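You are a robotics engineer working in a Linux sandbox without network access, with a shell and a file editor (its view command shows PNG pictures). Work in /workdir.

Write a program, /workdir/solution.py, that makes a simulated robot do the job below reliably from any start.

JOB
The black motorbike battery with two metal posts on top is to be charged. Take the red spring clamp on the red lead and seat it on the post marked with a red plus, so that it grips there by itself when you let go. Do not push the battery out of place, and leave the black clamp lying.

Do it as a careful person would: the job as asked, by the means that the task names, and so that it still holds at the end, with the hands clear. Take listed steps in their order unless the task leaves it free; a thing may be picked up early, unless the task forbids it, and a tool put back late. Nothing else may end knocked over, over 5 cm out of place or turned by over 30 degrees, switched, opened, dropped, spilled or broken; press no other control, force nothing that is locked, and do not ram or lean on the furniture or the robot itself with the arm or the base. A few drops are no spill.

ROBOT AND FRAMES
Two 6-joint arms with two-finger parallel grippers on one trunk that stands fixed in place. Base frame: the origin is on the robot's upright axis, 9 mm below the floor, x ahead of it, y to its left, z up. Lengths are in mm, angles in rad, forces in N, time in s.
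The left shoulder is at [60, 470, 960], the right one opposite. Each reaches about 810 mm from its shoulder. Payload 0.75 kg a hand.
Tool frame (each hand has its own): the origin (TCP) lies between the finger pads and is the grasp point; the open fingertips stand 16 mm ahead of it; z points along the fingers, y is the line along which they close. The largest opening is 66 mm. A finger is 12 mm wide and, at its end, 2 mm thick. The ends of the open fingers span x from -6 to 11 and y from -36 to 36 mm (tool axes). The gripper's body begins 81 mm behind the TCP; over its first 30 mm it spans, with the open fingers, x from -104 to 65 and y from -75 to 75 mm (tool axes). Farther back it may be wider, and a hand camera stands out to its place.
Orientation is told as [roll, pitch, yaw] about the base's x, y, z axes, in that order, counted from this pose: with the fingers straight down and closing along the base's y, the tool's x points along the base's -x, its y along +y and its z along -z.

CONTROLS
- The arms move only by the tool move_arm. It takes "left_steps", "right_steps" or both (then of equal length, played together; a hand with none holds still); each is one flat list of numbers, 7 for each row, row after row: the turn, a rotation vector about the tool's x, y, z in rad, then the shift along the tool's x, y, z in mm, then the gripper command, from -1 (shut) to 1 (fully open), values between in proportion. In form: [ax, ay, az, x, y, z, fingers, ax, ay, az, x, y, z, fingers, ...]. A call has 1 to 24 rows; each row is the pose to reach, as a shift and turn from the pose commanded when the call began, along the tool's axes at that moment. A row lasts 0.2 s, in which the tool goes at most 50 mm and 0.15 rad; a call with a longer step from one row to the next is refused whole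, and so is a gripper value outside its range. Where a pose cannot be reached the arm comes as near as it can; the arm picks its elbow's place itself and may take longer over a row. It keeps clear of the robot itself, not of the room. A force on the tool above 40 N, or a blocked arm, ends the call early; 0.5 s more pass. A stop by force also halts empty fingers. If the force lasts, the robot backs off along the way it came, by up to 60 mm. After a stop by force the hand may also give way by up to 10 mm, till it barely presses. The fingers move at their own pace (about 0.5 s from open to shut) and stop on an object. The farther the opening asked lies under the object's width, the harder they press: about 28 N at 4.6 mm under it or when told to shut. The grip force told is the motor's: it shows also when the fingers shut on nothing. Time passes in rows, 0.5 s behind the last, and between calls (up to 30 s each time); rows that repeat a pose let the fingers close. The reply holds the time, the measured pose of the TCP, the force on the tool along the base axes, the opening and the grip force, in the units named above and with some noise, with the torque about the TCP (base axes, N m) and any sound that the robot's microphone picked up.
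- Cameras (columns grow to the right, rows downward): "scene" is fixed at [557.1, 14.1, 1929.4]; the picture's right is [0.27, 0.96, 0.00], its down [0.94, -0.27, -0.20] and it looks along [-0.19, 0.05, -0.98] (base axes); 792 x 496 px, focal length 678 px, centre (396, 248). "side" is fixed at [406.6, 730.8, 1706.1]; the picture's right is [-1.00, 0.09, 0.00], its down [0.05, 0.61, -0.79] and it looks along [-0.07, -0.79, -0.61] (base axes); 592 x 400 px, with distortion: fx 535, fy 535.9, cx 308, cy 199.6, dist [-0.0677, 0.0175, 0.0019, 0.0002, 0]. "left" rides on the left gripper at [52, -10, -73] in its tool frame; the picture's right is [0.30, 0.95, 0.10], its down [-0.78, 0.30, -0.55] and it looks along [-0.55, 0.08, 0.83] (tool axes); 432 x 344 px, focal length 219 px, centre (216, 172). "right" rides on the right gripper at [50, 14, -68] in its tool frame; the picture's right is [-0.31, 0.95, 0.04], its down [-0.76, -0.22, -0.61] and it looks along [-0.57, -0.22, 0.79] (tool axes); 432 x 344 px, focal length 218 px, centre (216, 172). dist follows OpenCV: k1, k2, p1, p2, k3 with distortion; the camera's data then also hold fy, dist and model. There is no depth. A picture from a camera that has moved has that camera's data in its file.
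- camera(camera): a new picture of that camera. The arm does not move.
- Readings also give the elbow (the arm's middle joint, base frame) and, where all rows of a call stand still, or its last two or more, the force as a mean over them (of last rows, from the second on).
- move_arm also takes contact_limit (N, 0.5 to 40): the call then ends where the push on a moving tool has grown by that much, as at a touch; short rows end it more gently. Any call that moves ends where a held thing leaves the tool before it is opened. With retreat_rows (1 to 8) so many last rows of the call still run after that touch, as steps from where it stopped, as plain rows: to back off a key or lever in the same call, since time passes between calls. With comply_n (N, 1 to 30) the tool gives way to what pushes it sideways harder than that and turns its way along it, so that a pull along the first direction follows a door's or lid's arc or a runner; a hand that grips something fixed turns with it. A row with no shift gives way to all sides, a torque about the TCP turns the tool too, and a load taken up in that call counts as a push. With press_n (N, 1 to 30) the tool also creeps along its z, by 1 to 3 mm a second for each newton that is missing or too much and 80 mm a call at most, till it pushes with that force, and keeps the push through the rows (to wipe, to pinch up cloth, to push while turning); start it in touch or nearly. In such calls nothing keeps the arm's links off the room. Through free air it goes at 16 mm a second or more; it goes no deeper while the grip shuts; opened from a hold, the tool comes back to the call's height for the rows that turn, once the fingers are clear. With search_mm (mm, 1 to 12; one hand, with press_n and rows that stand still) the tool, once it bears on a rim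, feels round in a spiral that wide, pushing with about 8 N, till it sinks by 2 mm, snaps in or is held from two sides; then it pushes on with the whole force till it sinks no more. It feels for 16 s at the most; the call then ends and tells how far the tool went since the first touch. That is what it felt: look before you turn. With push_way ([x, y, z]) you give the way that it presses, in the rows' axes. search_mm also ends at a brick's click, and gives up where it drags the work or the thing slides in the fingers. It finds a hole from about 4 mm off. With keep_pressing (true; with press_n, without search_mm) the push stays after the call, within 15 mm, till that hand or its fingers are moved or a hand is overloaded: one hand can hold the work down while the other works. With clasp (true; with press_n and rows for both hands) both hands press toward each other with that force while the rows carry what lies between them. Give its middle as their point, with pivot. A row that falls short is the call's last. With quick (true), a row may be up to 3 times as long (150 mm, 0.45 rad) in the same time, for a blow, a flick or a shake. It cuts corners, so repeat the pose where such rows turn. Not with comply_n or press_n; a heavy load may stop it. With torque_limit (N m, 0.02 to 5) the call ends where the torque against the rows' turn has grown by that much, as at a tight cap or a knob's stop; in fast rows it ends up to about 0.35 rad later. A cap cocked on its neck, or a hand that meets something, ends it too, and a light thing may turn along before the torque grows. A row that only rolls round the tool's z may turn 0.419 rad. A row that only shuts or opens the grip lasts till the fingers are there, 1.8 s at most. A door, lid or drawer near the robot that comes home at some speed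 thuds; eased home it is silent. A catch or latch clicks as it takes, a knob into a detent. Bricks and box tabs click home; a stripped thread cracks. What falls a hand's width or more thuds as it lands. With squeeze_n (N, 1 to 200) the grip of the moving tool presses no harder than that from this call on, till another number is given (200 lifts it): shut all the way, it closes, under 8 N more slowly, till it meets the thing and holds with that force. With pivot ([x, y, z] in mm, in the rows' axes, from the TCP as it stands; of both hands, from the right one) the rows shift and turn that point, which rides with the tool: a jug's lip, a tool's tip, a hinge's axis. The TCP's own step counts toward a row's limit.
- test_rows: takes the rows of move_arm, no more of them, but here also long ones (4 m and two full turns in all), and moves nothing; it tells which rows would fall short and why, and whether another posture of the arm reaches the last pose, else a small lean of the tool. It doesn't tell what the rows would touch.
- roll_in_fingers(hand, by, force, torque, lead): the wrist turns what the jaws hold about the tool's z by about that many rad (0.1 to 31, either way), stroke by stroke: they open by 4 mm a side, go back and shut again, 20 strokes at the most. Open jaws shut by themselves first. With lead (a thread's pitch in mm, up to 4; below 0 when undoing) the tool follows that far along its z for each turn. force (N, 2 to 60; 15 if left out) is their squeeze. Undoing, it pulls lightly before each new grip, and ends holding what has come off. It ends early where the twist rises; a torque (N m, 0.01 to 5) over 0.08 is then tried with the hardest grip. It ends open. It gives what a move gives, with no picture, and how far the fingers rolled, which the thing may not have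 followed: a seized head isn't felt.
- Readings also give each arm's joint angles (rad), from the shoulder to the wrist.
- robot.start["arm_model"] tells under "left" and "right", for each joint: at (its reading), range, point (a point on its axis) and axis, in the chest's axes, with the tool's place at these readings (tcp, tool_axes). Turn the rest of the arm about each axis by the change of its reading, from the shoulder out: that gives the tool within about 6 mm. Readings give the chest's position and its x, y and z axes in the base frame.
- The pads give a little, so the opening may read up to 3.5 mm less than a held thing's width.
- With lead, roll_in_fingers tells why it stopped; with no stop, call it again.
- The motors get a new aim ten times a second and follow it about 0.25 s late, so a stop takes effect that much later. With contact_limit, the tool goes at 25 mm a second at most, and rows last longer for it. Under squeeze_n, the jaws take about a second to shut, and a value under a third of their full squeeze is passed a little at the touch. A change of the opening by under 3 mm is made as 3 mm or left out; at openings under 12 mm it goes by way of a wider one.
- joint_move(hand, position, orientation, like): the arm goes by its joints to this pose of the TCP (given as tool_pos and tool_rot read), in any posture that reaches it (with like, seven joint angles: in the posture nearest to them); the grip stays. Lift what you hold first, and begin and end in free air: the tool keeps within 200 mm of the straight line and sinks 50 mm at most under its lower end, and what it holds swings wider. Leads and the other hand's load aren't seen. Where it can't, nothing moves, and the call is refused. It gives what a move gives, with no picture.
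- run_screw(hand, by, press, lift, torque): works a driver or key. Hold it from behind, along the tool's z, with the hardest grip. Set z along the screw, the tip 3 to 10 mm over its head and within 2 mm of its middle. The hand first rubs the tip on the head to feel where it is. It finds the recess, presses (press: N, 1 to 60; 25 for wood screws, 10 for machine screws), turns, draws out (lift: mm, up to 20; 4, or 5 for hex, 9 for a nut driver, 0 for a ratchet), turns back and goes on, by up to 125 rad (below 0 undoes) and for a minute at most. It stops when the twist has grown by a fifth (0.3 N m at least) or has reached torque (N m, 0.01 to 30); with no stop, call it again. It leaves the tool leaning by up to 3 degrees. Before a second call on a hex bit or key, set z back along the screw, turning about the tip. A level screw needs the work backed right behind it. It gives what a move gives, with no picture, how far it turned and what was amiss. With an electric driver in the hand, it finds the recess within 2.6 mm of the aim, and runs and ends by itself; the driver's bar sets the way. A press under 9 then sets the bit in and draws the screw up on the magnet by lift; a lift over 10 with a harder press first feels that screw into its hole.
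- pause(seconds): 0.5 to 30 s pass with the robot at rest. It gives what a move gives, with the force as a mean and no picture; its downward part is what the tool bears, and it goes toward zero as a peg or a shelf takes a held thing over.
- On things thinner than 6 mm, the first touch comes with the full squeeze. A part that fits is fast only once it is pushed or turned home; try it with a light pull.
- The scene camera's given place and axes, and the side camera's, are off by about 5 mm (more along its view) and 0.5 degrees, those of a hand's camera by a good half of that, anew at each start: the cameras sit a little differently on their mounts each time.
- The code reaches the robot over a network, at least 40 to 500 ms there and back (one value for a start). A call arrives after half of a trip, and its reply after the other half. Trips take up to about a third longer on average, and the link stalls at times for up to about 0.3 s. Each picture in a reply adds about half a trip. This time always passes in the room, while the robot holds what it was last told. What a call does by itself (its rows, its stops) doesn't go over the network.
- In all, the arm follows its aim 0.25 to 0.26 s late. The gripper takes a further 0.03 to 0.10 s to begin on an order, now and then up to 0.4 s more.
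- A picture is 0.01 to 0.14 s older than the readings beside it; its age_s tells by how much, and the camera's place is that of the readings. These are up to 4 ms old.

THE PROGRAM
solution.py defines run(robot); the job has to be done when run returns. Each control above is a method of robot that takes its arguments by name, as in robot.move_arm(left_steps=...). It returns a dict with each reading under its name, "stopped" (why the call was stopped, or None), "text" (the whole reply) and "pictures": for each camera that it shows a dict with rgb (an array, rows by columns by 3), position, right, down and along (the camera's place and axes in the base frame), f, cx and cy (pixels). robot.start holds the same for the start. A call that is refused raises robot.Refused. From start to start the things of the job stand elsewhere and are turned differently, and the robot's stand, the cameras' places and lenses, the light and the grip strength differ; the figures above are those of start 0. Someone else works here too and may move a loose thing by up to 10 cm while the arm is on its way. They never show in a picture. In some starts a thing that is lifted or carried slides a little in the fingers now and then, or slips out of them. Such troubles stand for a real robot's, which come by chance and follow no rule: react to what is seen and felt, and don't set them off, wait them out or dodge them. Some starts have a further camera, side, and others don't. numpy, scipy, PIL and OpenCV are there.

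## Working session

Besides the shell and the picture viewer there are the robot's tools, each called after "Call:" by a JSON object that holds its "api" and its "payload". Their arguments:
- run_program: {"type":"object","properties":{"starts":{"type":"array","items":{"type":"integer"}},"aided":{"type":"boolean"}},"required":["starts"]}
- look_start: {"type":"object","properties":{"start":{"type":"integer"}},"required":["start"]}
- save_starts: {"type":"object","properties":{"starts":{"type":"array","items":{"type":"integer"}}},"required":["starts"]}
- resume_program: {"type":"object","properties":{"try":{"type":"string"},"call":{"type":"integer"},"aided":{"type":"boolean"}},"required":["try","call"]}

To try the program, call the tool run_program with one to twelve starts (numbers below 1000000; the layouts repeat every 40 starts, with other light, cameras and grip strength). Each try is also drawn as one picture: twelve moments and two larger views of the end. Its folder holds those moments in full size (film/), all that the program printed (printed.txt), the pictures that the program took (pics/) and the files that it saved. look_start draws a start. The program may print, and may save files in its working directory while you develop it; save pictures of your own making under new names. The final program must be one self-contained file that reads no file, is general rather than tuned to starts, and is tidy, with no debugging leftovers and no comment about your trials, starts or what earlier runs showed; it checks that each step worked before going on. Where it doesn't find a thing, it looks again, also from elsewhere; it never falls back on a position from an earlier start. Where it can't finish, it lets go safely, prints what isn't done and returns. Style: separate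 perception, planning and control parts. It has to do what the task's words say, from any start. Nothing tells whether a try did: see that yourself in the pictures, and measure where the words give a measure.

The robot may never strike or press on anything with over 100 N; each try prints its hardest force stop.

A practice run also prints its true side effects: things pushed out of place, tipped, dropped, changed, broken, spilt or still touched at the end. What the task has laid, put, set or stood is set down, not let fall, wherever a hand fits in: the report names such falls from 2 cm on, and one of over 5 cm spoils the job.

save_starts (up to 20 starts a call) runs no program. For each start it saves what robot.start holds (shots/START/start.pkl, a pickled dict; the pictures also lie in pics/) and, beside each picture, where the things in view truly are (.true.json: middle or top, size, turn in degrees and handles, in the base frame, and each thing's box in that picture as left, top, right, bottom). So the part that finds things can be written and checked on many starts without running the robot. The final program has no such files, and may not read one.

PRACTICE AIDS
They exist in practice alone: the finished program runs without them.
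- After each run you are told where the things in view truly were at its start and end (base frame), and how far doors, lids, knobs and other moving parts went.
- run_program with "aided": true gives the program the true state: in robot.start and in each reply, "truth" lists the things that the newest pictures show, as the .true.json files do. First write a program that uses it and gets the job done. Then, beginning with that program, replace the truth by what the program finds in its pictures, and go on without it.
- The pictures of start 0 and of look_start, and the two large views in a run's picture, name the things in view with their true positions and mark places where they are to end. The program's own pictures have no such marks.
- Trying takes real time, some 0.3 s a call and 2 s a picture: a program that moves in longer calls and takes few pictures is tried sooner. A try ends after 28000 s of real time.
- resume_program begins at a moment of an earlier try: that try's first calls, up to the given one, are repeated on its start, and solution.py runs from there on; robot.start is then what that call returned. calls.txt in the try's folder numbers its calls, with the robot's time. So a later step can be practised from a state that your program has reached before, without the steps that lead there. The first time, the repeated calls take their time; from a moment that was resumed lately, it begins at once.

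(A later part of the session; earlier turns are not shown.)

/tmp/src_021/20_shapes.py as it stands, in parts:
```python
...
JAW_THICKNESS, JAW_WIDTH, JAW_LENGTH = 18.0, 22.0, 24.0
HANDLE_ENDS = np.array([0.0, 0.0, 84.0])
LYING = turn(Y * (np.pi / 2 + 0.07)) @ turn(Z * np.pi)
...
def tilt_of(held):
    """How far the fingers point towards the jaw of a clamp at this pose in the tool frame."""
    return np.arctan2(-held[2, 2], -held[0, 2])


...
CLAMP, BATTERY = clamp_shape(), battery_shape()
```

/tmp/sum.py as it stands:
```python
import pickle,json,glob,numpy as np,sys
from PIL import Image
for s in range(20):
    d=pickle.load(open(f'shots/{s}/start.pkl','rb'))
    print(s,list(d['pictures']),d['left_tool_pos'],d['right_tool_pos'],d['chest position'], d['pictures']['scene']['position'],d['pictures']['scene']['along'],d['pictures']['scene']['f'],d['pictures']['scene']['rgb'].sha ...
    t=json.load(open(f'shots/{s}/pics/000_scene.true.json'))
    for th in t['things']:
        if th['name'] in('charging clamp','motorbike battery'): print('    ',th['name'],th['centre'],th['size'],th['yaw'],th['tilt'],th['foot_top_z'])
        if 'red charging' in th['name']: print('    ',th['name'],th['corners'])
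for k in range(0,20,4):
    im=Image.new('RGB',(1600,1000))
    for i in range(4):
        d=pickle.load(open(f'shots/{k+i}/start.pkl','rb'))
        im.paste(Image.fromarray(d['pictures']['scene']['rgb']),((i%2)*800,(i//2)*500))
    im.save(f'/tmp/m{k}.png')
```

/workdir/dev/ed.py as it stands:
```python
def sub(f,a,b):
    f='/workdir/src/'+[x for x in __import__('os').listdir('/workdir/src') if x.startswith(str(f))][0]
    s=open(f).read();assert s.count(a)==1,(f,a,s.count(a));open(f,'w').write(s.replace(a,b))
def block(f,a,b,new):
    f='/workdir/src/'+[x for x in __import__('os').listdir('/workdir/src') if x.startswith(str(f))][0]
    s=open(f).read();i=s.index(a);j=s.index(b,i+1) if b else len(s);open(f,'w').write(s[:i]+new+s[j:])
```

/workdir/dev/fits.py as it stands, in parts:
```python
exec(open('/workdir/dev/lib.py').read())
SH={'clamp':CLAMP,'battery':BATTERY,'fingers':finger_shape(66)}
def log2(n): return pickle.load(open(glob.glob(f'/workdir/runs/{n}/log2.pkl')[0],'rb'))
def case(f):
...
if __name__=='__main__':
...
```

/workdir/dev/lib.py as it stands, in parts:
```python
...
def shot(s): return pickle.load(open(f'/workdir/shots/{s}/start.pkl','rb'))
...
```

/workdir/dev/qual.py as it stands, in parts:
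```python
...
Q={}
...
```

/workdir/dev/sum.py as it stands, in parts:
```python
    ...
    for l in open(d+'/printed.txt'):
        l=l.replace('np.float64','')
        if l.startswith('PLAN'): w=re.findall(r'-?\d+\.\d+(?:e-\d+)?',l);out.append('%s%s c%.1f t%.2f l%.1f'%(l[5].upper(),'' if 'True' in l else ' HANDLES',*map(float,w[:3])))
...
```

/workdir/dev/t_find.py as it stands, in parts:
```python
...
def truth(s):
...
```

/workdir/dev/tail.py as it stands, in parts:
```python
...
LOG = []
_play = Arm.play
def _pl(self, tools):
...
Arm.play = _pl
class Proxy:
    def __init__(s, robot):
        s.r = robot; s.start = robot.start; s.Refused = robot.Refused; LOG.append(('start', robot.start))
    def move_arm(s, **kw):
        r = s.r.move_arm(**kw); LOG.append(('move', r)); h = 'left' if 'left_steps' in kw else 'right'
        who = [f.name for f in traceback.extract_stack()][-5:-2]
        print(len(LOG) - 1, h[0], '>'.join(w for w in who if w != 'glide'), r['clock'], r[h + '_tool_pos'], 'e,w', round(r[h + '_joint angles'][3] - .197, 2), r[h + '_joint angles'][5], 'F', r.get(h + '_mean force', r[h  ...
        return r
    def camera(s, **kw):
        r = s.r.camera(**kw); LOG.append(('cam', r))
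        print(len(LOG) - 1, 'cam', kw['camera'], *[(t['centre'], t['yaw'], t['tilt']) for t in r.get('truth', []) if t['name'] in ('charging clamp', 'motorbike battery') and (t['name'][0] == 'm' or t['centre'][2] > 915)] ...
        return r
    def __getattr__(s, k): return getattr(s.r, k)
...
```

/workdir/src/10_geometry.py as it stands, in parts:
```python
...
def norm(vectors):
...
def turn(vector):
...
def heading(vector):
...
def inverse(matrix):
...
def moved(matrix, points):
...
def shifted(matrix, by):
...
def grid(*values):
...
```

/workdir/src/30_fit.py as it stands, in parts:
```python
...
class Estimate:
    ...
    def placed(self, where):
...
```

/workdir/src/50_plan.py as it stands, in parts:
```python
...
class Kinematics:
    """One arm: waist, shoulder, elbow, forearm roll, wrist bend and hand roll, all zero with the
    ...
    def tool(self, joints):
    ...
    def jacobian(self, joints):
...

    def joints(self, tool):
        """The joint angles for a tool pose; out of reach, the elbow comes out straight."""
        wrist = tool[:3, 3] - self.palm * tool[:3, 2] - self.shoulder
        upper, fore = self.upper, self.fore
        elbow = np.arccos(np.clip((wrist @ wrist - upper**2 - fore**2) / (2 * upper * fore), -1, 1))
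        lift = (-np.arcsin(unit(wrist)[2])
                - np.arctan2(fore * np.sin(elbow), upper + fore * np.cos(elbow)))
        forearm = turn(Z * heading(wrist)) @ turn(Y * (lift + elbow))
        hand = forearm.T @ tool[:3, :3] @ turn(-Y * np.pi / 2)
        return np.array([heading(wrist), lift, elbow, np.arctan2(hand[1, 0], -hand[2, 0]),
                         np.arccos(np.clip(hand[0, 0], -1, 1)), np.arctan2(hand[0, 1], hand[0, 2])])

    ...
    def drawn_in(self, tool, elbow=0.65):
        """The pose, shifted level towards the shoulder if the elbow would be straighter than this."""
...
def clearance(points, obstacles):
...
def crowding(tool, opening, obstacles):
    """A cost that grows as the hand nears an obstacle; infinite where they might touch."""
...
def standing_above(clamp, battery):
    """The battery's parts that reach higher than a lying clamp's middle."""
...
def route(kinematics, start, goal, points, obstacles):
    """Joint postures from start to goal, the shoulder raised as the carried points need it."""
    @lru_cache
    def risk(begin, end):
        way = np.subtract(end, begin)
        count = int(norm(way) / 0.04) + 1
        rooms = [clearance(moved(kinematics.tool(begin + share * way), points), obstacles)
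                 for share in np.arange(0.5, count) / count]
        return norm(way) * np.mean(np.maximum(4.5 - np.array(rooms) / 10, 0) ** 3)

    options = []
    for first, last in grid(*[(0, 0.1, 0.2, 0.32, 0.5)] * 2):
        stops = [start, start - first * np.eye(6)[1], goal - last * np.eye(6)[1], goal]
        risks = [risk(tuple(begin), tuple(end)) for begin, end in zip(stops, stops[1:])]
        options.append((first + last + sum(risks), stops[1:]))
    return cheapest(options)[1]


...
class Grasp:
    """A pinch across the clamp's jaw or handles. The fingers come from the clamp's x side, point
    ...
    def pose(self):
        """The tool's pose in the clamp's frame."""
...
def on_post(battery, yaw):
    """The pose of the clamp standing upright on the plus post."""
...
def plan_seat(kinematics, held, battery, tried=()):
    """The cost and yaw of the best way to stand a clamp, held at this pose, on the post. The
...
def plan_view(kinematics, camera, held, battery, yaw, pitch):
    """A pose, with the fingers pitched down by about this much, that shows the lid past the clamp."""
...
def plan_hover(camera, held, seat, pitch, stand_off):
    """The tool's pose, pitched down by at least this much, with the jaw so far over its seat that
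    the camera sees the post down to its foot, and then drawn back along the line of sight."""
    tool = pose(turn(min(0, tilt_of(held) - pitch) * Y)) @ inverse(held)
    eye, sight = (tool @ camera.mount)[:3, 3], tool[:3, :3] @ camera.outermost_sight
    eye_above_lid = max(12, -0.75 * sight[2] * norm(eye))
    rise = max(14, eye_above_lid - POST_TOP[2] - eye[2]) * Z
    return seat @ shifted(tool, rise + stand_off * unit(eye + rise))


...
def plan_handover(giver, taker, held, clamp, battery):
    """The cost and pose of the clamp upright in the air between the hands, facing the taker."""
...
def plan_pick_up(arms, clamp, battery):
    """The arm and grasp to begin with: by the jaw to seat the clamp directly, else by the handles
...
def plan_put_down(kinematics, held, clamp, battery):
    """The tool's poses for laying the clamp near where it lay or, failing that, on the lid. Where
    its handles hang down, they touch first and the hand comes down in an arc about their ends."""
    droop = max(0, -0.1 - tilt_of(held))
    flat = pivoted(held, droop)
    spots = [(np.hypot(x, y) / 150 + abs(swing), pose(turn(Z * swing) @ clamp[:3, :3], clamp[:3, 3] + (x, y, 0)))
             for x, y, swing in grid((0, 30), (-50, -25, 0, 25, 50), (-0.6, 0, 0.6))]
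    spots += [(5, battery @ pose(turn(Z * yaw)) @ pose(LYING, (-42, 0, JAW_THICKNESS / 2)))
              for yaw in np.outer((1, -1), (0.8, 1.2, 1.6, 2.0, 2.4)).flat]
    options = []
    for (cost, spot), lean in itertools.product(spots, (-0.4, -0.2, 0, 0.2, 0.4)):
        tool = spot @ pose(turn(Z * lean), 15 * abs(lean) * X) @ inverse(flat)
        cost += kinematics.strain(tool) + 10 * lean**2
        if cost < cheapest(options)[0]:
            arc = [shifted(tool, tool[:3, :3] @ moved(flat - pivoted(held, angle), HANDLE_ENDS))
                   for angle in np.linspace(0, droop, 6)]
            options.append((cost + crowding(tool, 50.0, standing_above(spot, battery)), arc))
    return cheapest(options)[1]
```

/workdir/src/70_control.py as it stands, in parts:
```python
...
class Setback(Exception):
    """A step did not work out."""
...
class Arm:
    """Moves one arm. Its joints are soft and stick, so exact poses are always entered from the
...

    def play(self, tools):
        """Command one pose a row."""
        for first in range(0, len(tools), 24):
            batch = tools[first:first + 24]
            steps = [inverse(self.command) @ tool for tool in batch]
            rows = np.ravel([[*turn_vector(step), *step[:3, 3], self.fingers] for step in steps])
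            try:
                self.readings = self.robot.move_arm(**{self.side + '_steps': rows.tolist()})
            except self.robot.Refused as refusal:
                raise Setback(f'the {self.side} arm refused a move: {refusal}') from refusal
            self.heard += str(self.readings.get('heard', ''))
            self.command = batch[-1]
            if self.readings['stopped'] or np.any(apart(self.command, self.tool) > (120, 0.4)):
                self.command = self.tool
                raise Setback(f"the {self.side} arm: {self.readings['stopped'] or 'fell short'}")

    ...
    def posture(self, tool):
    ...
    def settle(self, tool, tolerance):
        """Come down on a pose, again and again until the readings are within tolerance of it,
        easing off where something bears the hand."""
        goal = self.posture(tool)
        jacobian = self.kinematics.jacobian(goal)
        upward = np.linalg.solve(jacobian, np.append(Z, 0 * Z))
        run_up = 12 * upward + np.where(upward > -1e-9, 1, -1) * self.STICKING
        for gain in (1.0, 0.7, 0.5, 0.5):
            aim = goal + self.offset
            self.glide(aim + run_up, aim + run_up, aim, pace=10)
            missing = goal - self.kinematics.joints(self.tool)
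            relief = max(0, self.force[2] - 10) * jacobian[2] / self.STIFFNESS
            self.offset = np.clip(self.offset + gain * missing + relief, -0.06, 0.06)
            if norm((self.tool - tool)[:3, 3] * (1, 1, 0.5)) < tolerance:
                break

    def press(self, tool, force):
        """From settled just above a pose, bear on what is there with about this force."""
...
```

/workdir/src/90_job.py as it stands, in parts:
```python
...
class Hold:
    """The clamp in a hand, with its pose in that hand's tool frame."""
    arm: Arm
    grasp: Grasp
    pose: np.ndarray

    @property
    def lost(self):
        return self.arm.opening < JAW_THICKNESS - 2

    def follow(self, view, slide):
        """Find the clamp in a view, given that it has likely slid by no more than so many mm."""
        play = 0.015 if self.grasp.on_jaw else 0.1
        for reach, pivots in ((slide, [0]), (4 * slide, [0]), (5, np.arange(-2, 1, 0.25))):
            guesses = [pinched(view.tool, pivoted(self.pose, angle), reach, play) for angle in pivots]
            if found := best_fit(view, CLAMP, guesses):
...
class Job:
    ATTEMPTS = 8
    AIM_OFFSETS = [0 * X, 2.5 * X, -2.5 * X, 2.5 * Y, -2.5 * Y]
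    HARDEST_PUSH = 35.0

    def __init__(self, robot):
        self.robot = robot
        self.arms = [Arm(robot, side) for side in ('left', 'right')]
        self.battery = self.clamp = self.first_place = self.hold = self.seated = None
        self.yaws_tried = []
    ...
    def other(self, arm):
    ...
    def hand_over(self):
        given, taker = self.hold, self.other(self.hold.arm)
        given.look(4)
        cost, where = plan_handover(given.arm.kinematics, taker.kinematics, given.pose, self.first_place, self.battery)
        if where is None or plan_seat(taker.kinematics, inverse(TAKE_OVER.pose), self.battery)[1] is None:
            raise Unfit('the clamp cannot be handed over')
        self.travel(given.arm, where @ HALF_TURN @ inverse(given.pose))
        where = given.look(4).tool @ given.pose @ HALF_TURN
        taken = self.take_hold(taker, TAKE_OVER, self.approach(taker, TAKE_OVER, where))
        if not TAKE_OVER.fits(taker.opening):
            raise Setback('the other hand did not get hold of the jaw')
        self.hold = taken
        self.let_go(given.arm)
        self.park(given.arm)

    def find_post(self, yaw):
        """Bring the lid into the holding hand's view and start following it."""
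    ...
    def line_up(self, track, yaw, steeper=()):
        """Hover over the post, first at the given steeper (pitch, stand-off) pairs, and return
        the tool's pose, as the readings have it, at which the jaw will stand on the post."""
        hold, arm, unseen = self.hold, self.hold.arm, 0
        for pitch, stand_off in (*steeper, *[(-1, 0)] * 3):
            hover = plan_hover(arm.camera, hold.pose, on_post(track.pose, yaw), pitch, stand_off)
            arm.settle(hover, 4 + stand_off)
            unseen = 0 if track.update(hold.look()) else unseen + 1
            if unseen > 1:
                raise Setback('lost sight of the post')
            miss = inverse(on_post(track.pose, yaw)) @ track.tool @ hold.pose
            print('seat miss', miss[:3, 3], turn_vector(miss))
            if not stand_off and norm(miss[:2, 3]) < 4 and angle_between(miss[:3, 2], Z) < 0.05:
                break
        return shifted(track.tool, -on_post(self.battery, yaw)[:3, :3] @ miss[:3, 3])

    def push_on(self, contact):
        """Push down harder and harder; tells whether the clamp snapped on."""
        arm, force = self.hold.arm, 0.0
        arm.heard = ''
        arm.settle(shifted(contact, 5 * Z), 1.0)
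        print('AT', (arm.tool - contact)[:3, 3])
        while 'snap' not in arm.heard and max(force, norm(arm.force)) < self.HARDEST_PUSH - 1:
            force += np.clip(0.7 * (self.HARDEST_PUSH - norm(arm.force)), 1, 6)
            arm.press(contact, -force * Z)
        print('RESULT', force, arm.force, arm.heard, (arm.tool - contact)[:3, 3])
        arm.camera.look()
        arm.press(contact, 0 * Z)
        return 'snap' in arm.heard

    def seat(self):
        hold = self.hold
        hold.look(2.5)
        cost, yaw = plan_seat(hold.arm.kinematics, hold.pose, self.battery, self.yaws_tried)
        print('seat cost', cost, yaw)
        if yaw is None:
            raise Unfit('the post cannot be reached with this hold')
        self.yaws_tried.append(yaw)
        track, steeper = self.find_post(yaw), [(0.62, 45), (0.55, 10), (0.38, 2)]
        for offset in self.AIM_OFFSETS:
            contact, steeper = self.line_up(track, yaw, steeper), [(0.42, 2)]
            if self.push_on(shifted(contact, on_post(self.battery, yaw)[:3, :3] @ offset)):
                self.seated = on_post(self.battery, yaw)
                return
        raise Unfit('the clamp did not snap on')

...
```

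```bash
cd /workdir && export OMP_NUM_THREADS=1 OPENBLAS_NUM_THREADS=1 && python dev/sum.py '023*'; R='023*' python dev/ev2.py; python dev/qual.py '023*' | grep @
```

```text
023_start44 L c0.3 t0.23 l-0.1 | SNAP21 | stands True | The red clam
023_start46 L c1.8 t0.30 l-0.4 | SNAP20 | stands True | The red clam
023_start47 L c0.3 t0.23 l0.0 | SNAP20 | stands True | The red clam
023_start48 L c0.7 t0.30 l-0.2 | SNAP10 | stands True | The red clam
023_start50 L HANDLES c3.0 t-0.30 l0.0 | SNAP29 | stands True | The red clam
023_start51 L c1.4 t0.15 l-0.1 | SNAP20 | stands True | The red clam
023_start53 L c0.7 t0.08 l-0.1 | <the clamp has shifted too far between the fingers.> | L c1.4 t-0.08 l-0.1 | x34 | x34 | <the clamp has shifted too far between the fingers.> | L c0.3 t0.30 l-0.1 | <slip> | L c0.2 t0.23 l0.0 | SNAP20 | stands True | The red clam
023_start58 L HANDLES c2.7 t-0.30 l0.0 | <slip> | L HANDLES c3.0 t-0.30 l-0.1 | <slip> | L HANDLES c3.0 t-0.30 l-0.1 | <slip> | L HANDLES c2.7 t-0.30 l0.0 | SNAP22 | stands True | The red clam
start44 p0.70 -0.3  0.2 q9|p0.63 -1.1 -0.3 q9|p0.54 -0.4  0.1 q9|p0.37 -0.6  0.4 q8|p0.11 -1.3 -0.3 q8
start46 p0.80  0.8  1.3 q10|p0.63  2.8  0.8 q9|p0.54  2.4  0.9 q10|p0.40  2.2  1.2 q10|p0.41  2.0  0.8 q9
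start47 p0.88  0.2  1.1 q9|p0.62  0.2  0.5 q10|p0.55 -0.5  0.8 q10|p0.36  0.0  0.6 q9|p0.21 -0.8  0.2 q8
start48 p0.78 -1.0 -0.9 q9|p0.63 -0.4 -0.4 q9|p0.55 -0.2 -0.3 q9|p0.38  0.6 -0.0 q8|p0.36  0.7 -0.4 q9
start50 p0.84 -1.1 -0.4 q10|p0.62 -0.7 -1.1 q10|p0.55 -0.2 -0.8 q10|p0.38 -0.2 -0.2 q10|p0.36  0.6 -0.6 q10
start51 p0.50 -2.4  0.2 q8|p0.68 -3.0 -0.3 q10|p0.53  0.6  0.3 q9|p0.40  0.5 -0.2 q9|p0.18 -0.2  0.6 q9
start53 p0.68  7.2 -2.6 q9|p0.62  7.3 -3.0 q9|p0.55  6.8 -1.9 q8|p0.39  7.4 -1.2 q10
start53 p0.65 -1.8 -2.3 q9|p0.64 -2.9  1.7 q8|p0.54 -1.6  0.6 q9|p0.39 -1.6  0.1 q9
start53 p0.76  1.8 -3.2 q8|p0.63  1.3 -0.6 q9|p0.55  0.5 -0.7 q9|p0.39  0.4 -0.3 q9|p0.17  2.0 -0.7 q8|p0.17  0.8 -0.5 q9|p0.11  1.4 -1.0 q9
start58 p0.79 -1.1  0.4 q9|p0.59 -0.2  0.2 q9|p0.55  0.5  0.0 q9|p0.39  0.8  0.5 q10|p0.32  1.3 -0.2 q9|p0.24  1.1  0.8 q8
rms final [2.06 0.6  0.92] mean [ 0.77  0.02 -0.01] v1 [2.88 1.2  0.71] unseen 0
('', 'fixed', 'clamp') 22 med 0.86 0.64@023/47:41 0.69@023/58:127
('_pl', 'hand', 'battery') 54 med 0.91 0.56@023/53:94 0.57@023/53:82
('_pl', 'hand', 'clamp') 131 med 0.87 0.62@023/58:114 0.64@023/48:29 0.64@023/48:31 0.66@023/50:47 0.66@023/50:51
('_pl', 'hand', 'fingers') 7 med 0.80 0.60@023/53:7 0.70@023/58:90
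('let_go', 'hand', 'fingers') 3 med 0.78 0.70@023/58:124
```

```bash
cd /workdir && export OMP_NUM_THREADS=1 OPENBLAS_NUM_THREADS=1 && python - <<'E'
import re,glob,numpy as np
R=[];W=[]
for f in sorted(glob.glob('runs/023*/printed.txt')):
    prev=''
    for l in open(f):
        if l.strip().startswith('felt'): R.append([float(x) for x in re.findall(r'-?\d+\.\d*',l)]);W.append(f[9:16]+' '+prev[:120])
        prev=l.strip()
R=np.array(R);np.set_printoptions(precision=2,suppress=True)
print(np.percentile(R,[1,50,99,100],axis=0))
for i in np.argsort(-R[:,3])[:5]: print(R[i],W[i])
E
grep -v "fit[0-9]\|felt\|settle\|press\|^miss" runs/023_start53/printed.txt | sed -n '/^PLAN/,$p' | cut -c1-125 | sed 's/_pl//;s/np.float64//g' | head -90
```

```text
[[-23.66 -15.46 -43.05   1.48   0.01   0.04   0.  ]
 [ -0.6    0.4   -6.1   12.79   0.04   7.28   0.02]
 [ 17.79  22.19  34.65  48.17   0.2   70.85   0.14]
 [ 25.1   35.2   37.3   57.1    0.22  80.22   0.15]]
[ 10.3   21.5  -51.9   57.1    0.17  34.56   0.06] start51 23 l settle>_pl 53.7 [394.7, -148.7, 1009.0] e,w 0.45 0.892 F [13.5, -32.4, 2.9] gap 21.1
[ 25.1   23.3  -42.1   54.31   0.15  41.47   0.07] start51 27 l settle>_pl 60.8 [429.1, -168.0, 1029.4] e,w 0.42 0.681 F [12.9, -34.4, 0.6] gap 20.9
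[ 14.3   16.6  -45.8   50.77   0.14  31.92   0.05] start51 25 l settle>_pl 57.5 [421.0, -161.3, 1040.3] e,w 0.26 0.86 F [11.2, -27.7, 3.8] gap 21.1
[-22.3   20.6  -37.4   48.18   0.2   14.72   0.03] start58 30 l settle>_pl 74.0 [519.3, 117.3, 968.0] e,w 0.65 1.396 F [27.0, -21.2, 6.1] gap 59.8
[-23.7   21.4  -36.    48.16   0.22  17.13   0.04] start58 9 l settle>_pl 27.1 [497.5, 130.8, 965.0] e,w 0.64 1.534 F [27.9, -21.9, 6.5] gap 60.1
PLAN left 0.7101685769230448 Grasp(on_jaw=True, tilt=(0.07500000000000001), lean=(-0.09999999999999998))
5 l travel> 20.9 [342.8, 67.3, 1058.6] e,w 0.69 1.749 F [-14.0, 17.4, -10.4] gap 65.9  
6 l travel> 22.4 [330.4, 48.7, 1046.8] e,w 0.65 1.758 F [-13.5, 17.9, -9.21] gap 65.9  
7 cam left ([442.0, -80.0, 948.0], 158.0, 2)
8 cam scene ([442.0, -80.0, 948.0], 158.0, 2)
9 l take_hold>set_opening> 26.3 [330.1, 48.4, 1046.8] e,w 0.65 1.758 F [-10.2, 14.25, -6.23] gap 42.1  
11 cam left ([442.0, -80.0, 948.0], 158.0, 2)
13 cam left ([442.0, -80.0, 948.0], 158.0, 2)
15 cam left ([442.0, -80.0, 948.0], 158.0, 2)
17 cam left ([442.0, -80.0, 948.0], 158.0, 2)
18 l take_hold>set_opening> 42.5 [329.2, 41.1, 899.5] e,w 1.02 1.351 F [-0.26, 1.49, 5.61] gap 21.1  
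19 l lift> 44.1 [326.5, 44.3, 907.8] e,w 0.99 1.41 F [-5.0, 5.3, -6.4] gap 21.1  
20 cam left ([442.0, -80.0, 948.0], 158.0, 2)
held tip [-7.15 -0.04  7.86] 0.09
21 l lift> 47.2 [318.1, 57.1, 1045.9] e,w 0.65 1.826 F [0.7, 0.1, -8.4] gap 21.1  
22 cam scene ([346.0, 50.0, 1032.0], -88.0, 95) ([442.0, -80.0, 948.0], 158.0, 2)
23 cam left ([346.0, 50.0, 1032.0], -88.0, 95) ([442.0, -80.0, 948.0], 158.0, 2)
held tip [-6.56 -0.11  7.66] 0.09
seat cost 0.2508418269086964 6.19591884457987
24 l travel> 53.5 [351.6, -48.7, 1065.9] e,w 0.95 1.012 F [9.56, -23.99, 2.57] gap 21.1  
25 cam left ([364.0, -72.0, 1093.0], -116.0, 35) ([442.0, -86.0, 948.0], 158.0, 3)
held tip [-6.67 -0.03  7.72] 0.09
27 cam left ([370.0, -67.0, 1079.0], -117.0, 36) ([443.0, -86.0, 948.0], 158.0, 3)
held tip [-6.74 -0.01  8.14] 0.02
seat miss [44.71  3.62 28.62] [-0.   -0.6  -0.02]
29 cam left ([400.0, -78.0, 1067.0], -117.0, 34) ([443.0, -86.0, 948.0], 158.0, 3)
held tip [-6.66 -0.06  8.34] -0.02
seat miss [11.26  0.69 15.33] [-0.01 -0.57 -0.01]
31 cam left ([401.0, -80.0, 1067.0], -118.0, 27) ([443.0, -86.0, 948.0], 158.0, 3)
held tip [-6.53  0.03  8.7 ] -0.06
seat miss [ 5.59  2.85 12.65] [-0.   -0.45 -0.01]
33 cam left ([399.0, -85.0, 1091.0], -118.0, 27) ([442.0, -86.0, 948.0], 158.0, 3)
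Setback: the clamp has shifted too far between the fingers.
34 l travel> 77.2 [329.0, 113.5, 1156.1] e,w 0.72 1.822 F [4.3, -7.2, -10.9] gap 21.1  
35 l travel> 78.8 [304.0, 117.5, 1171.5] e,w 0.66 1.904 F [6.19, -8.93, -10.27] gap 21.1  
36 cam left ([323.0, 109.0, 1135.0], -91.0, 146) ([437.0, -71.0, 948.0], 169.0, 3)
37 l travel> 83.8 [355.7, 64.5, 1050.4] e,w 0.65 1.742 F [-7.16, 9.32, -2.4] gap 21.1  
38 l touch_down> 88.6 [332.9, 29.2, 905.7] e,w 0.96 1.347 F [12.7, -19.8, 1.6] gap 20.8  
47 l let_go>set_opening> 106.5 [329.7, 26.2, 896.0] e,w 1.03 1.264 F [0.78, -2.62, 9.52] gap 41.3  
48 l let_go> 109.8 [328.2, 29.9, 968.2] e,w 0.83 1.525 F [1.1, -0.1, -8.1] gap 41.9  
49 l travel> 116.0 [364.6, 425.0, 1192.3] e,w 1.28 1.632 F [10.2, -0.9, 8.6] gap 41.9  
50 l travel> 118.1 [323.8, 472.5, 1206.4] e,w 1.36 1.651 F [9.33, -0.9, 8.53] gap 41.9  
51 cam scene ([437.0, -71.0, 948.0], 169.0, 3)
52 cam scene ([437.0, -71.0, 948.0], 169.0, 3)
PLAN left 1.3912520242745547 Grasp(on_jaw=True, tilt=(-0.07500000000000001), lean=(-0.09999999999999998))
53 l travel> 127.3 [366.8, 84.0, 1081.6] e,w 0.73 1.674 F [-13.9, 16.5, -11.4] gap 41.9  
54 l travel> 129.1 [331.6, 32.3, 1047.8] e,w 0.66 1.67 F [-11.72, 18.54, -8.86] gap 41.9  
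55 cam left ([437.0, -71.0, 948.0], 169.0, 3)
56 cam scene ([437.0, -71.0, 948.0], 169.0, 3)
57 l take_hold>set_opening> 133.2 [331.6, 32.3, 1047.8] e,w 0.66 1.67 F [-11.74, 18.86, -8.94] gap 41.9  
59 cam left ([437.0, -71.0, 948.0], 169.0, 3)
61 cam left ([437.0, -71.0, 948.0], 169.0, 3)
63 cam left ([437.0, -71.0, 948.0], 169.0, 3)
65 cam left ([437.0, -71.0, 948.0], 169.0, 3)
66 l take_hold>set_opening> 149.6 [329.7, 28.2, 898.3] e,w 1.08 1.206 F [3.8, -4.71, 7.48] gap 21.1  
67 l lift> 151.3 [328.1, 30.5, 906.7] e,w 1.05 1.265 F [-3.3, 6.7, -6.1] gap 21.1  
68 cam left ([437.0, -71.0, 948.0], 169.0, 3)
held tip [-5.46 -0.02 11.27] -0.06
69 l lift> 154.4 [323.3, 37.7, 1042.2] e,w 0.67 1.705 F [0.3, -0.8, -8.1] gap 21.1  
70 cam scene ([350.0, 30.0, 1030.0], -88.0, 91) ([437.0, -71.0, 948.0], 169.0, 3)
71 cam left ([350.0, 30.0, 1030.0], -88.0, 91) ([437.0, -71.0, 948.0], 169.0, 3)
held tip [-5.62 -0.02 11.27] -0.06
seat cost 0.5527339730288947 0.17453292519943295
72 l travel> 160.1 [341.8, -56.0, 1087.9] e,w 0.76 1.204 F [0.18, 1.68, 2.92] gap 20.8  
73 cam left ([359.0, -76.0, 1109.0], -108.0, 43) ([437.0, -71.0, 948.0], 169.0, 3)
held tip [-5.32 -0.05 11.47] -0.09
75 cam left ([367.0, -75.0, 1050.0], -90.0, 42) ([437.0, -71.0, 948.0], 169.0, 3)
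held tip [-5.28  0.06 11.47] -0.09
seat miss [43.4   8.56  2.54] [-0.05 -0.74  0.04]
77 cam left ([398.0, -67.0, 1067.0], -92.0, 36) ([437.0, -71.0, 948.0], 169.0, 3)
held tip [-5.19  0.06 11.35] -0.09
seat miss [10.33  0.06 16.  ] [-0.   -0.63 -0.03]
80 cam left ([399.0, -69.0, 1067.0], -90.0, 28) ([437.0, -71.0, 948.0], 169.0, 3)
held tip [-5.11  0.07 11.25] -0.09
seat miss [ 3.7   2.07 13.16] [ 0.   -0.47 -0.  ]
82 cam left ([381.0, -72.0, 1093.0], -92.0, 4) ([437.0, -71.0, 948.0], 169.0, 3)
held tip [-5.2   0.08 11.26] -0.09
seat miss [-0.83 -0.26 36.53] [-0.   -0.01 -0.01]
AT [0.77 0.35 5.02]
RESULT 21.06830513538318 [-3.07  4.64 33.55]  [ 0.67 -0.15  2.22]
89 cam left ([379.0, -73.0, 1058.0], -92.0, 4) ([437.0, -71.0, 948.0], 169.0, 3)
92 cam left ([402.0, -66.0, 1066.0], -90.0, 28) ([436.0, -67.0, 948.0], 169.0, 2)
held tip [-5.27 -0.03 10.76] -0.05
seat miss [-2.53  6.72 13.04] [-0.06 -0.49  0.03]
94 cam left ([376.0, -60.0, 1092.0], -92.0, 1) ([438.0, -72.0, 948.0], 169.0, 3)
held tip [-5.31  0.09 10.77] -0.06
seat miss [ 0.02 -0.89 36.41] [-0.   -0.02 -0.01]
AT [0.45 0.76 4.26]
RESULT 24.87662581926326 [ -4.33 -11.43  33.94]  [ -5.15  -3.74 -15.64]
105 cam left ([347.0, -63.0, 1040.0], -94.0, 31) ([438.0, -72.0, 948.0], 169.0, 3)
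```

```bash
cd /workdir && grep -v "fit[0-9]\|held tip" runs/023_start51/printed.txt | sed -n '/^17 /,/^44 /p' | cut -c1-125 | sed 's/_pl//;s/np.float64//g' | tr '\n' '~' | sed 's/~ *felt/ felt/g' | tr '~' '\n'; grep -v "fit[0-9]\|held tip" runs/023_start53/printed.txt | sed -n '/^72 /,/^82 /p' | grep -v "cam\|miss" | cut -c1-125 | tr '\n' '~' | sed 's/~ *felt/ felt/g' | tr '~' '\n'
```

```text
17 cam left ([457.0, -133.0, 939.0], -125.0, 0)
18 l lift> 40.9 [395.8, 137.6, 1038.4] e,w 0.66 1.904 F [3.0, -2.1, -8.2] gap 21.1   felt [-2.6  2.5 -7.9] [8.72 0.04] [22.8   0.04]
19 cam scene ([421.0, 133.0, 1025.0], -89.0, 95) ([457.0, -133.0, 939.0], -125.0, 0)
20 cam left ([421.0, 133.0, 1026.0], -89.0, 95) ([457.0, -133.0, 939.0], -125.0, 0)
seat cost 0.86834172251698 4.625122517784973
21 l travel> 49.0 [357.3, -121.4, 1074.3] e,w 0.87 0.702 F [0.65, -2.49, 5.51] gap 21.1   felt [  0.4   0.8 -21.3] [21.31  0.05] [2.42 0.01]
22 cam left ([361.0, -140.0, 1102.0], -133.0, 19) ([457.0, -133.0, 939.0], -125.0, 0)
23 l settle> 53.7 [394.7, -148.7, 1009.0] e,w 0.45 0.892 F [13.5, -32.4, 2.9] gap 21.1   felt [ 10.3  21.5 -51.9] [57.1   0.17] [34.56  0.06]
24 cam left ([404.0, -168.0, 1033.0], -131.0, 29) ([457.0, -133.0, 939.0], -125.0, 0)
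seat miss [ 40.45   5.94 -11.18] [-0.02 -0.51  0.01]
25 l settle> 57.5 [421.0, -161.3, 1040.3] e,w 0.26 0.86 F [11.2, -27.7, 3.8] gap 21.1   felt [ 14.3  16.6 -45.8] [50.77  0.14] [31.92  0.05]
26 cam left ([428.0, -178.0, 1067.0], -131.0, 21) ([457.0, -133.0, 939.0], -125.0, 0)
seat miss [13.69 -0.72 20.25] [-0.01 -0.37 -0.02]
27 l settle> 60.8 [429.1, -168.0, 1029.4] e,w 0.42 0.681 F [12.9, -34.4, 0.6] gap 20.9   felt [ 25.1  23.3 -42.1] [54.31  0.15] [41.47  0.07]
28 cam left ([432.0, -183.0, 1058.0], -129.0, 14) ([457.0, -133.0, 939.0], -125.0, 0)
seat miss [2.03 0.16 9.71] [-0.01 -0.23  0.  ]
29 l settle> 66.0 [425.6, -163.5, 1079.0] e,w 0.67 0.524 F [2.0, -2.4, 4.3] gap 20.9   felt [ -1.3  -4.3 -20.4] [20.93  0.03] [3.8  0.01]
30 l settle> 69.2 [429.5, -165.6, 1043.0] e,w 0.67 0.531 F [1.2, -1.5, 4.4] gap 20.9   felt [ -0.6  -2.3 -22.1] [22.18  0.03] [3.93 0.01]
31 cam left ([427.0, -176.0, 1073.0], -129.0, 1) ([457.0, -133.0, 939.0], -125.0, 0)
seat miss [ 0.64 -1.32 22.99] [-0.01 -0.02  0.02]
32 l settle> 73.7 [429.6, -166.3, 1025.7] e,w 0.7 0.525 F [0.7, -1.7, 4.5] gap 20.9   felt [  1.4  -0.  -22.3] [22.34  0.04] [4.08 0.01]
33 l settle> 77.5 [428.6, -168.5, 1024.0] e,w 0.68 0.527 F [1.6, -3.7, 3.7] gap 20.9   felt [  2.5   0.4 -19.9] [20.02  0.03] [4.41 0.01]
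34 l settle> 81.3 [429.0, -166.5, 1026.1] e,w 0.7 0.527 F [-1.0, -0.2, 3.1] gap 20.9   felt [  3.9   1.6 -16.4] [16.94  0.02] [3.85 0.01]
AT [0.05 0.85 5.97]
35 l press> 84.7 [429.3, -167.3, 1021.8] e,w 0.7 0.525 F [-2.64, 9.55, 12.93] gap 20.9   felt [ -7.1  -5.6 -35.4] [36.5   0.06] [26.59  0.04]
36 l press> 87.7 [429.5, -167.3, 1021.0] e,w 0.7 0.525 F [-0.64, 5.21, 20.35] gap 20.9  snap felt [ -5.7  -1.4 -43.6] [44.    0.06] [53.13  0.09]
RESULT 12.0 [-0.64  5.21 20.35] snap [0.55 0.05 0.87]
37 cam left ([427.0, -178.0, 1050.0], -129.0, 1) ([457.0, -133.0, 939.0], -125.0, 0)
38 l press> 92.8 [429.4, -167.5, 1020.8] e,w 0.7 0.524 F [-0.06, 0.67, 4.39] gap 20.9   felt [  1.3  -0.8 -22.4] [22.41  0.03] [3.85 0.01]
39 l let_go>set_opening> 94.8 [429.3, -167.6, 1020.8] e,w 0.7 0.524 F [0.89, -1.86, 4.61] gap 65.6   felt [  0.9  -1.  -22.8] [22.82  0.03] [3.74 0.01]
40 l let_go> 97.6 [376.8, -128.9, 1020.7] e,w 1.08 0.588 F [9.0, -21.7, -4.3] gap 65.6   felt [ 15.   11.9 -12.7] [22.99  0.07] [33.04  0.05]
41 cam left ([426.0, -177.0, 1050.0], -129.0, 0) ([457.0, -133.0, 939.0], -125.0, 0)
42 l travel> 105.6 [531.8, 272.3, 1156.4] e,w 1.21 1.087 F [14.8, -11.7, 4.3] gap 65.6  
43 l travel> 111.4 [344.1, 468.3, 1204.3] e,w 1.34 1.609 F [10.8, -2.5, 10.2] gap 65.6  
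44 l travel> 113.2 [324.9, 470.7, 1208.6] e,w 1.36 1.651 F [10.3, -1.08, 9.73] gap 65.6  
72 l travel>_pl 160.1 [341.8, -56.0, 1087.9] e,w 0.76 1.204 F [0.18, 1.68, 2.92] gap 20.8   felt [-2.6 -1.8 -5.1] [6.01 0.01] [3.8  0.01]
74 l settle>_pl 164.1 [348.9, -62.5, 1027.9] e,w 0.39 1.536 F [9.4, -35.9, 4.4] gap 20.8   felt [ 10.7  35.2 -27.2] [45.75  0.2 ] [21.73  0.04]
76 l settle>_pl 167.6 [381.6, -53.6, 1041.7] e,w 0.57 1.377 F [9.0, -31.0, 3.3] gap 20.8   felt [ 13.2  33.1 -24.8] [43.46  0.18] [21.19  0.04]
78 l settle>_pl 171.6 [386.3, -49.9, 1065.9] e,w 0.67 1.332 F [0.4, -2.6, 6.0] gap 20.8   felt [  1.1   1.3 -11.9] [11.98  0.03] [6.19 0.01]
79 l settle>_pl 174.2 [387.3, -54.5, 1038.3] e,w 0.64 1.351 F [0.7, -2.6, 5.6] gap 20.8   felt [  0.5   0.2 -12. ] [11.97  0.03] [5.24 0.01]
81 l settle>_pl 178.9 [385.6, -53.4, 1058.3] e,w 0.88 1.363 F [2.6, -1.7, 2.4] gap 20.8   felt [ 1.3  3.  -3.7] [4.88 0.03] [3.74 0.02]
```

```bash
cd /workdir && for r in 023_start58 023_start53 020_start13 022_start55; do echo $r; grep -v "fit[0-9]\|felt\|cam" runs/$r/printed.txt | grep -B2 "^[0-9].*left the tool" | cut -c1-125; done; grep -c "left the tool" runs/0{18,19,2?}*/printed.txt | grep -v ":0"
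```

```text
023_start58
17 l lift>_pl 40.6 [502.3, 111.7, 922.4] e,w 0.8 1.285 F [-17.3, 16.1, -7.0] gap 37.4  
held tip [-5.76  0.13 51.23] -0.3
19 l lift>_pl 43.5 [492.3, 121.7, 993.4] e,w 0.66 1.506 F [-13.7, 11.4, -7.2] gap 0.0 stopped in row 5 (left hand): the held 
--
38 l lift>_pl 87.4 [511.2, 119.4, 921.5] e,w 0.86 1.21 F [-13.5, 12.1, -7.2] gap 38.5  
held tip [-2.45  0.41 52.87] -0.29
40 l lift>_pl 90.3 [504.8, 124.9, 995.3] e,w 0.68 1.445 F [-11.2, 9.6, -6.3] gap 0.0 stopped in row 5 (left hand): the held t
--
59 l lift>_pl 133.7 [528.7, 118.9, 926.1] e,w 0.73 1.274 F [-19.1, 15.6, -7.0] gap 38.2  
held tip [-2.51  0.52 52.73] -0.29
61 l lift>_pl 137.1 [487.0, 151.3, 1058.1] e,w 0.66 1.574 F [7.5, -6.3, 5.6] gap 0.0 stopped in row 8 (left hand): the held t
023_start53
140 l lift>_pl 315.7 [327.1, 79.7, 906.5] e,w 1.06 1.487 F [-4.2, 6.1, -6.5] gap 21.1  
held tip [-5.72 -0.21  6.2 ] 0.31
142 l lift>_pl 318.7 [329.2, 77.8, 995.3] e,w 0.81 1.768 F [-10.9, 11.0, -6.2] gap 0.0 stopped in row 5 (left hand): the held
020_start13
21 l pick_up>lift 40.8 [327.3, 43.2, 909.8] e,w 0.98 1.421 F [-5.7, 7.0, -6.0] gap 21.3  
held tip [-7.9   0.12  7.67] 0.09
23 l pick_up>lift 43.0 [324.7, 45.8, 994.7] e,w 0.76 1.684 F [-1.8, 2.2, -0.9] gap 0.0 stopped in row 5 (left hand): the held
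--
89 l pick_up>lift 168.2 [324.3, 35.9, 908.1] e,w 1.06 1.288 F [-4.3, 6.1, -6.6] gap 21.3  
held tip [-7.4   0.05  9.25] -0.01
91 l pick_up>lift 170.7 [322.6, 37.6, 1016.9] e,w 0.75 1.648 F [4.3, -7.5, 4.4] gap 0.0 stopped in row 6 (left hand): the hel
022_start55
17 l pick_up>lift 35.6 [371.7, 193.7, 894.7] e,w 1.17 1.618 F [-4.4, 3.0, -6.6] gap 21.0  
held tip [-8.15  0.11  3.1 ] 0.37
19 l pick_up>lift 39.1 [377.0, 190.7, 1020.7] e,w 0.83 2.009 F [-9.7, 6.7, -5.9] gap 0.0 stopped in row 7 (left hand): the he
runs/019_start1/printed.txt:2
runs/020_start1/printed.txt:2
runs/020_start13/printed.txt:4
runs/022_start55/printed.txt:2
runs/023_start53/printed.txt:2
runs/023_start58/printed.txt:6
```

```bash
cd /workdir && export OMP_NUM_THREADS=1 OPENBLAS_NUM_THREADS=1 && python - <<'E'
exec(open('dev/ed.py').read())
block(70,'    @property\n    def felt_command','    def play','')
s=open('dev/tail.py').read()
s=s[:s.index('_play = Arm.play')]+s[s.index('class Proxy'):]
open('dev/tail.py','w').write(s)
sub(50,'''    def joints(self, tool):''','''    def rising(self, joints):
        """Joint changes that raise the tool by about 1 mm, sparing a nearly straight elbow."""
        weighted = self.jacobian(joints) * np.repeat((1, 1e4), 3)[:, None]
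        return np.linalg.pinv(np.vstack([weighted, 110 * np.eye(6)[2]]))[:, 2]

    def joints(self, tool):''')
sub(70,'''        jacobian = self.kinematics.jacobian(goal)
        upward = np.linalg.solve(jacobian, np.append(Z, 0 * Z))
        run_up = 12 * upward + np.where(upward > -1e-9, 1, -1) * self.STICKING
''','''        rising, levers = self.kinematics.rising(goal), self.kinematics.jacobian(goal)[2]
        run_up = 12 * rising + self.STICKING * (1, -1, -1, *np.copysign(1, rising[3:]))
''')
sub(70,"* jacobian[2] /","* levers /")
sub(50,"eye_above_lid = max(12, -0.75 * sight[2] * norm(eye))","eye_above_lid = 3 - 0.65 * sight[2] * norm(eye)")
sub(90,"            arm.settle(hover, 4 + stand_off)","            arm.settle(arm.kinematics.drawn_in(hover, 0.5 if stand_off else 0.2), 4 + stand_off / 3)")
block(50,"    spots = [(np.hypot","    options = []\n    for (cost, spot), lean","""    half = HANDLE_ENDS / 2
    spots = [(np.hypot(y, z) / 150 + abs(swing), clamp @ pose(turn(X * swing), half + (0, y, z)) @ pose(place=-half))
             for y, z, swing in grid((-45, -25, 0, 25, 45), (0, 30), (-0.6, -0.3, 0, 0.3, 0.6))]
    spots += [(5, battery @ pose(turn(Z * yaw)) @ pose(LYING, (-42, 0, JAW_THICKNESS / 2)))
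              for yaw in np.outer((1, -1), (0.8, 1.2, 1.6, 2.0, 2.4)).flat]
    spots = [(cost + min(2, crowding(spot @ BEST_GRASP.pose, 50.0, standing_above(spot, battery))), spot)
             for cost, spot in spots]
""")
import re
for f in('src/50_plan.py','src/90_job.py'):
    s=open(f).read().replace('TAKE_OVER','BEST_GRASP');open(f,'w').write(s)
sub(90,"ATTEMPTS = 8","ATTEMPTS = 12")
sub(90,'''            arm.press(contact, -force * Z)
''','''            arm.press(contact, -force * Z)
            if (contact - arm.tool)[2, 3] > 9:
                break
''')
sub(90,'''        track, steeper = self.find_post(yaw), [(0.62, 45), (0.55, 10), (0.38, 2)]
''','''        track = self.find_post(yaw)
        near = [(pitch, 2) for pitch in np.arange(0.38, min(0.3, tilt_of(hold.pose) + 0.1), -0.17)]
        steeper = [(0.62, 45), (0.55, 10), *near]
''')
sub(90,"self.line_up(track, yaw, steeper), [(0.42, 2)]","self.line_up(track, yaw, steeper), near")
E
./build.sh tail; cat dev/t_plan3.py; python - <<'E'
exec(open('/workdir/dev/lib.py').read())
K=Kinematics(shot(0),'left')
for q in ([-.8,-.9,1.3,0.1,1.4,.3],[-.8,-.55,.5,0.5,1.0,.3],[-.8,-.7,.4,-.5,1.0,.3]):
    r=K.rising(np.array(q));print(r*1000,K.jacobian(q)@r,K.tool(q)[:3,3])
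E
```

```text
__name__='x';exec(open('t_find.py').read())
class R: pass
for s in range(20):
    r=R();r.start=shot(s);B,C=truth(s);t=time.time();J=Job(r)
    c,(a,g)=plan_pick_up(J.arms,C,B);t=time.time()-t;H=inverse(Grasp(g.on_jaw,g.tilt).pose);x=''
    pd=plan_put_down(a.kinematics,H,C,B)[0]
    if not g.on_jaw: c2,w=plan_handover(a.kinematics,J.other(a).kinematics,H,C,B);x=f'{c2:.2f} {w[:3,3]}';a=J.other(a);H=inverse(TAKE_OVER.pose)
    c3,yaw=plan_seat(a.kinematics,H,B);T=plan_view(a.kinematics,a.camera,H,B,yaw,.8);S=on_post(B,yaw)@inverse(H)
    print(s,a.side,f'{c:.2f} {g.on_jaw} t{g.tilt:.2f} l{g.lean:.1f} seat {c3:.2f} h{heading(S[:3,2])*57.3:.0f}',a.kinematics.joints(S)[[2,4]],'view',a.kinematics.joints(T)[[2,4]],round(-np.arcsin(T[2,2]),1),'hover',round(hover_height(a.camera,H)),f'put {pd:.1f}',x,round(t,1),[round(float(a.camera.trust),2) for a in J.arms])
[-0.   -1.5  -1.02 -0.04  2.51  0.26] [-0.05  0.05  0.98 -0.   -0.   -0.  ] [367.49 181.49 889.07]
[ 0.   -1.   -1.26 -0.7   1.99  1.29] [-0.14  0.14  0.94 -0.   -0.   -0.  ] [588.19  41.68 992.85]
[-0.   -0.57 -1.84  0.74  2.11 -1.37] [-0.23  0.23  0.82 -0.   -0.    0.  ] [ 466.81  -64.62 1136.57]
```

```bash
cd /workdir/dev && export OMP_NUM_THREADS=1 OPENBLAS_NUM_THREADS=1 && sed -n 1,14p t_find.py | cut -c1-220; cat > t_cover.py <<'E'
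__name__='x';exec(open('t_find.py').read());__name__='__main__'
from multiprocessing import Pool
class R: pass
r=R();r.start=shot(0);J=Job(r)
T=[truth(s) for s in range(20)]
if len(sys.argv)<2:
  for s,(B,C) in enumerate(T):
    Fr=pose(turn(Z*heading(C[:3,2])),C[:3,3]);rel=inverse(Fr)@B
    print(s,C[:3,3].round(),round(heading(C[:3,2])*57.3),'rel',rel[:3,3].round(),round(heading(rel[:3,0])*57.3),end=' | ' if s%2==0 else '\n')
E
python t_cover.py
```

```text
exec(open('lib.py').read())
def truth(s):
    T={}
    for f in glob.glob(f'/workdir/shots/{s}/pics/*.true.json'):
        j=json.load(open(f))
        for t in (j if isinstance(j,list) else j['things']): T[(t['name'],tuple(t.get('centre',())))]=t
    b=[t for t in T.values() if t['name']=='motorbike battery'][0]
    c=min([t for t in T.values() if t['name']=='charging clamp'],key=lambda t:t['centre'][1])
    return pose(turn(Z*np.radians(b['yaw'])),b['centre'])@pose(place=(0,0,52)), pose(turn(Z*np.radians(c['yaw']+90))@LYING,c['centre'])@pose(place=(0,0,-43))
if __name__=='__main__':
  def show(v,sh,e,T):
    D=e.pose[:3,3]-T[:3,3];a=turn_vector(inverse(T)@e.pose)*57.3
    good=norm(D)<60 and norm(a)<20
    return (f'{D.round()} {norm(a):.0f}deg' if good else 'false')+f' L{likeness(v,sh,e.pose):.2f} S'+'/'.join(f'{x:.1f}' for x in e.support.values())
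0 [367.  48. 899.] -3 rel [ 139. -170.  112.] 58 | 1 [ 490. -319.  882.] -38 rel [ 159. -227.  109.] -39
2 [376. 142. 897.] 0 rel [ 111. -137.  109.] -174 | 3 [292. 131. 881.] 3 rel [ 170. -242.  109.] 156
4 [412. 109. 897.] 4 rel [  31. -154.  109.] -168 | 5 [334. 197. 887.] -1 rel [ 148. -138.  113.] -17
6 [397. 163. 887.] 2 rel [  48. -138.  110.] 113 | 7 [302. 168. 900.] -3 rel [  86. -227.  109.] 1
8 [301. 148. 888.] 6 rel [ 109. -145.  110.] 90 | 9 [338. 222. 889.] 0 rel [ 180. -162.  113.] 34
10 [466. 105. 899.] 0 rel [  32. -171.  109.] -87 | 11 [423.  96. 881.] 0 rel [  34. -229.  110.] -125
12 [307.  74. 889.] -1 rel [ 147. -210.  110.] 119 | 13 [314.  35. 888.] -1 rel [ 130. -113.  112.] 159
14 [318. 164. 893.] 6 rel [  64. -242.  109.] 157 | 15 [363. 191. 882.] -4 rel [ 131. -157.  111.] -13
16 [313. 173. 896.] 6 rel [ 142. -150.  109.] 81 | 17 [301.  97. 882.] -1 rel [  97. -108.  109.] -8
18 [455. 112. 900.] 0 rel [  66. -162.  110.] -66 | 19 [ 599. -295.  893.] -44 rel [ 177. -194.  112.] -24
```

```bash
cd /workdir/dev && export OMP_NUM_THREADS=1 OPENBLAS_NUM_THREADS=1 && cat >> t_cover.py <<'E'
def layout(i):
    g=np.random.default_rng(i);u=g.uniform
    while True:
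        k=u()
        if k<.75: Fr=pose(turn(Z*u(-.12,.12)),(u(285,480),u(20,230),u(880,900)))
        else: Fr=pose(turn(Z*u(-.85,-.55)),(u(440,620),u(-350,-250),u(880,900)))
        B=Fr@pose(turn(Z*u(-3.14,3.14)),(u(25,185),u(-250,-105),109.5));C=Fr@pose(LYING)
        pts=moved(C,np.vstack([p.corners for p in CLAMP]))+Z*30
        if clearance(pts,placed(BATTERY,B))>28 and (k>=.75 or B[0,3]<545): return B,C
def one(i):
    B,C=layout(i);c,pl=plan_pick_up(J.arms,C,B);s=f'{i} C{C[:2,3].round()} {heading(C[:3,2])*57.3:.0f} B{B[:2,3].round()} {heading(B[:3,0])*57.3:.0f} c{c:.1f} '
    if pl is None: return c,s+'NONE',True
    a,g=pl;H=inverse(Grasp(g.on_jaw,g.tilt).pose);s+=f'{a.side[0]} {"jaw" if g.on_jaw else "hdl"} t{g.tilt:.2f} l{g.lean:.1f} ';bad=False
    try:
        st='appr'
        for sh in(150,70): a.posture(a.kinematics.drawn_in(C@shifted(g.pose,sh*X)))
        st='near';a.posture(C@shifted(g.pose,25*X));st='lift'
        for up in(90,170): a.posture(a.kinematics.drawn_in(shifted(C@g.pose,up*Z)))
        if not g.on_jaw:
            st='hand';c2,w=plan_handover(a.kinematics,J.other(a).kinematics,H,C,B);a=J.other(a);H=inverse(BEST_GRASP.pose)
            if w is None: raise Setback()
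            for sh in(150,70): a.posture(a.kinematics.drawn_in(w@shifted(BEST_GRASP.pose,sh*X)))
        st='seat';c3,yaw=plan_seat(a.kinematics,H,B)
        if yaw is None: raise Setback()
        s+=f'seat {a.kinematics.joints(on_post(B,yaw)@inverse(H))[[2,4]]}'
        st='view';V=plan_view(a.kinematics,a.camera,H,B,yaw,.8)
        if V is None: raise Setback()
        for p,so in[(.62,45),(.55,10),(.38,2),(-1,0)]:
            st=f'hover{p}';a.posture(a.kinematics.drawn_in(plan_hover(a.camera,H,on_post(B,yaw),p,so),.5 if so else .2))
    except Setback: s+=' FAIL '+st;bad=True
    return c,s,bad or (g.on_jaw and g.tilt<0.05)
if len(sys.argv)>1:
  with Pool(2) as p: Rr=p.map(one,range(int(sys.argv[1])))
  for c,s,bad in Rr:
    if bad or c>4.5: print(s)
  print(np.percentile([r[0] for r in Rr],[25,50,75,90]),sum('hdl' in r[1] for r in Rr))
E
time python t_cover.py 200
```

```text
2 C[444.  39.] -3 B[ 487. -205.] 79 c3.3 l jaw t-0.08 l-0.2 seat [0.78 0.45]
15 C[352.  29.] 4 B[ 507. -159.] -123 c1.7 r jaw t0.00 l0.2 seat [2.01 1.02]
52 C[386.  21.] 1 B[ 479. -225.] 170 c2.0 r jaw t0.00 l0.3 seat [1.94 1.34]
110 C[ 568. -300.] -40 B[ 501. -437.] 96 c4.0 r jaw t-0.08 l-0.2 seat [1.13 2.06]
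124 C[ 614. -275.] -35 B[ 563. -441.] 123 c3.7 r jaw t-0.08 l0.1 seat [1.5  1.64]
146 C[ 516. -316.] -42 B[ 451. -452.] -165 c1.9 r jaw t0.00 l-0.3 seat [2.59 1.  ]
147 C[ 554. -295.] -35 B[ 501. -440.] -113 c2.4 r jaw t-0.08 l-0.2 seat [1.69 1.73]
149 C[451.  50.] -1 B[ 491. -170.] 86 c2.2 l jaw t0.00 l-0.3 seat [0.89 0.59]
158 C[ 547. -291.] -35 B[ 551. -424.] 139 c4.2 r jaw t-0.08 l-0.3 seat [1.83 1.46]
167 C[397.  53.] 2 B[486. -77.] -42 c5.2 l hdl t-0.30 l-0.3 seat [1.5 0.6]
170 C[ 595. -254.] -32 B[ 491. -474.] 138 c1.6 r jaw t0.00 l0.2 seat [2.11 1.43]
191 C[ 458. -310.] -35 B[ 437. -465.] 32 c1.8 r jaw t0.23 l-0.4  FAIL appr
[0.16 0.29 1.2  2.22] 17
real	0m29.269s
user	0m55.119s
sys	0m0.091s
```

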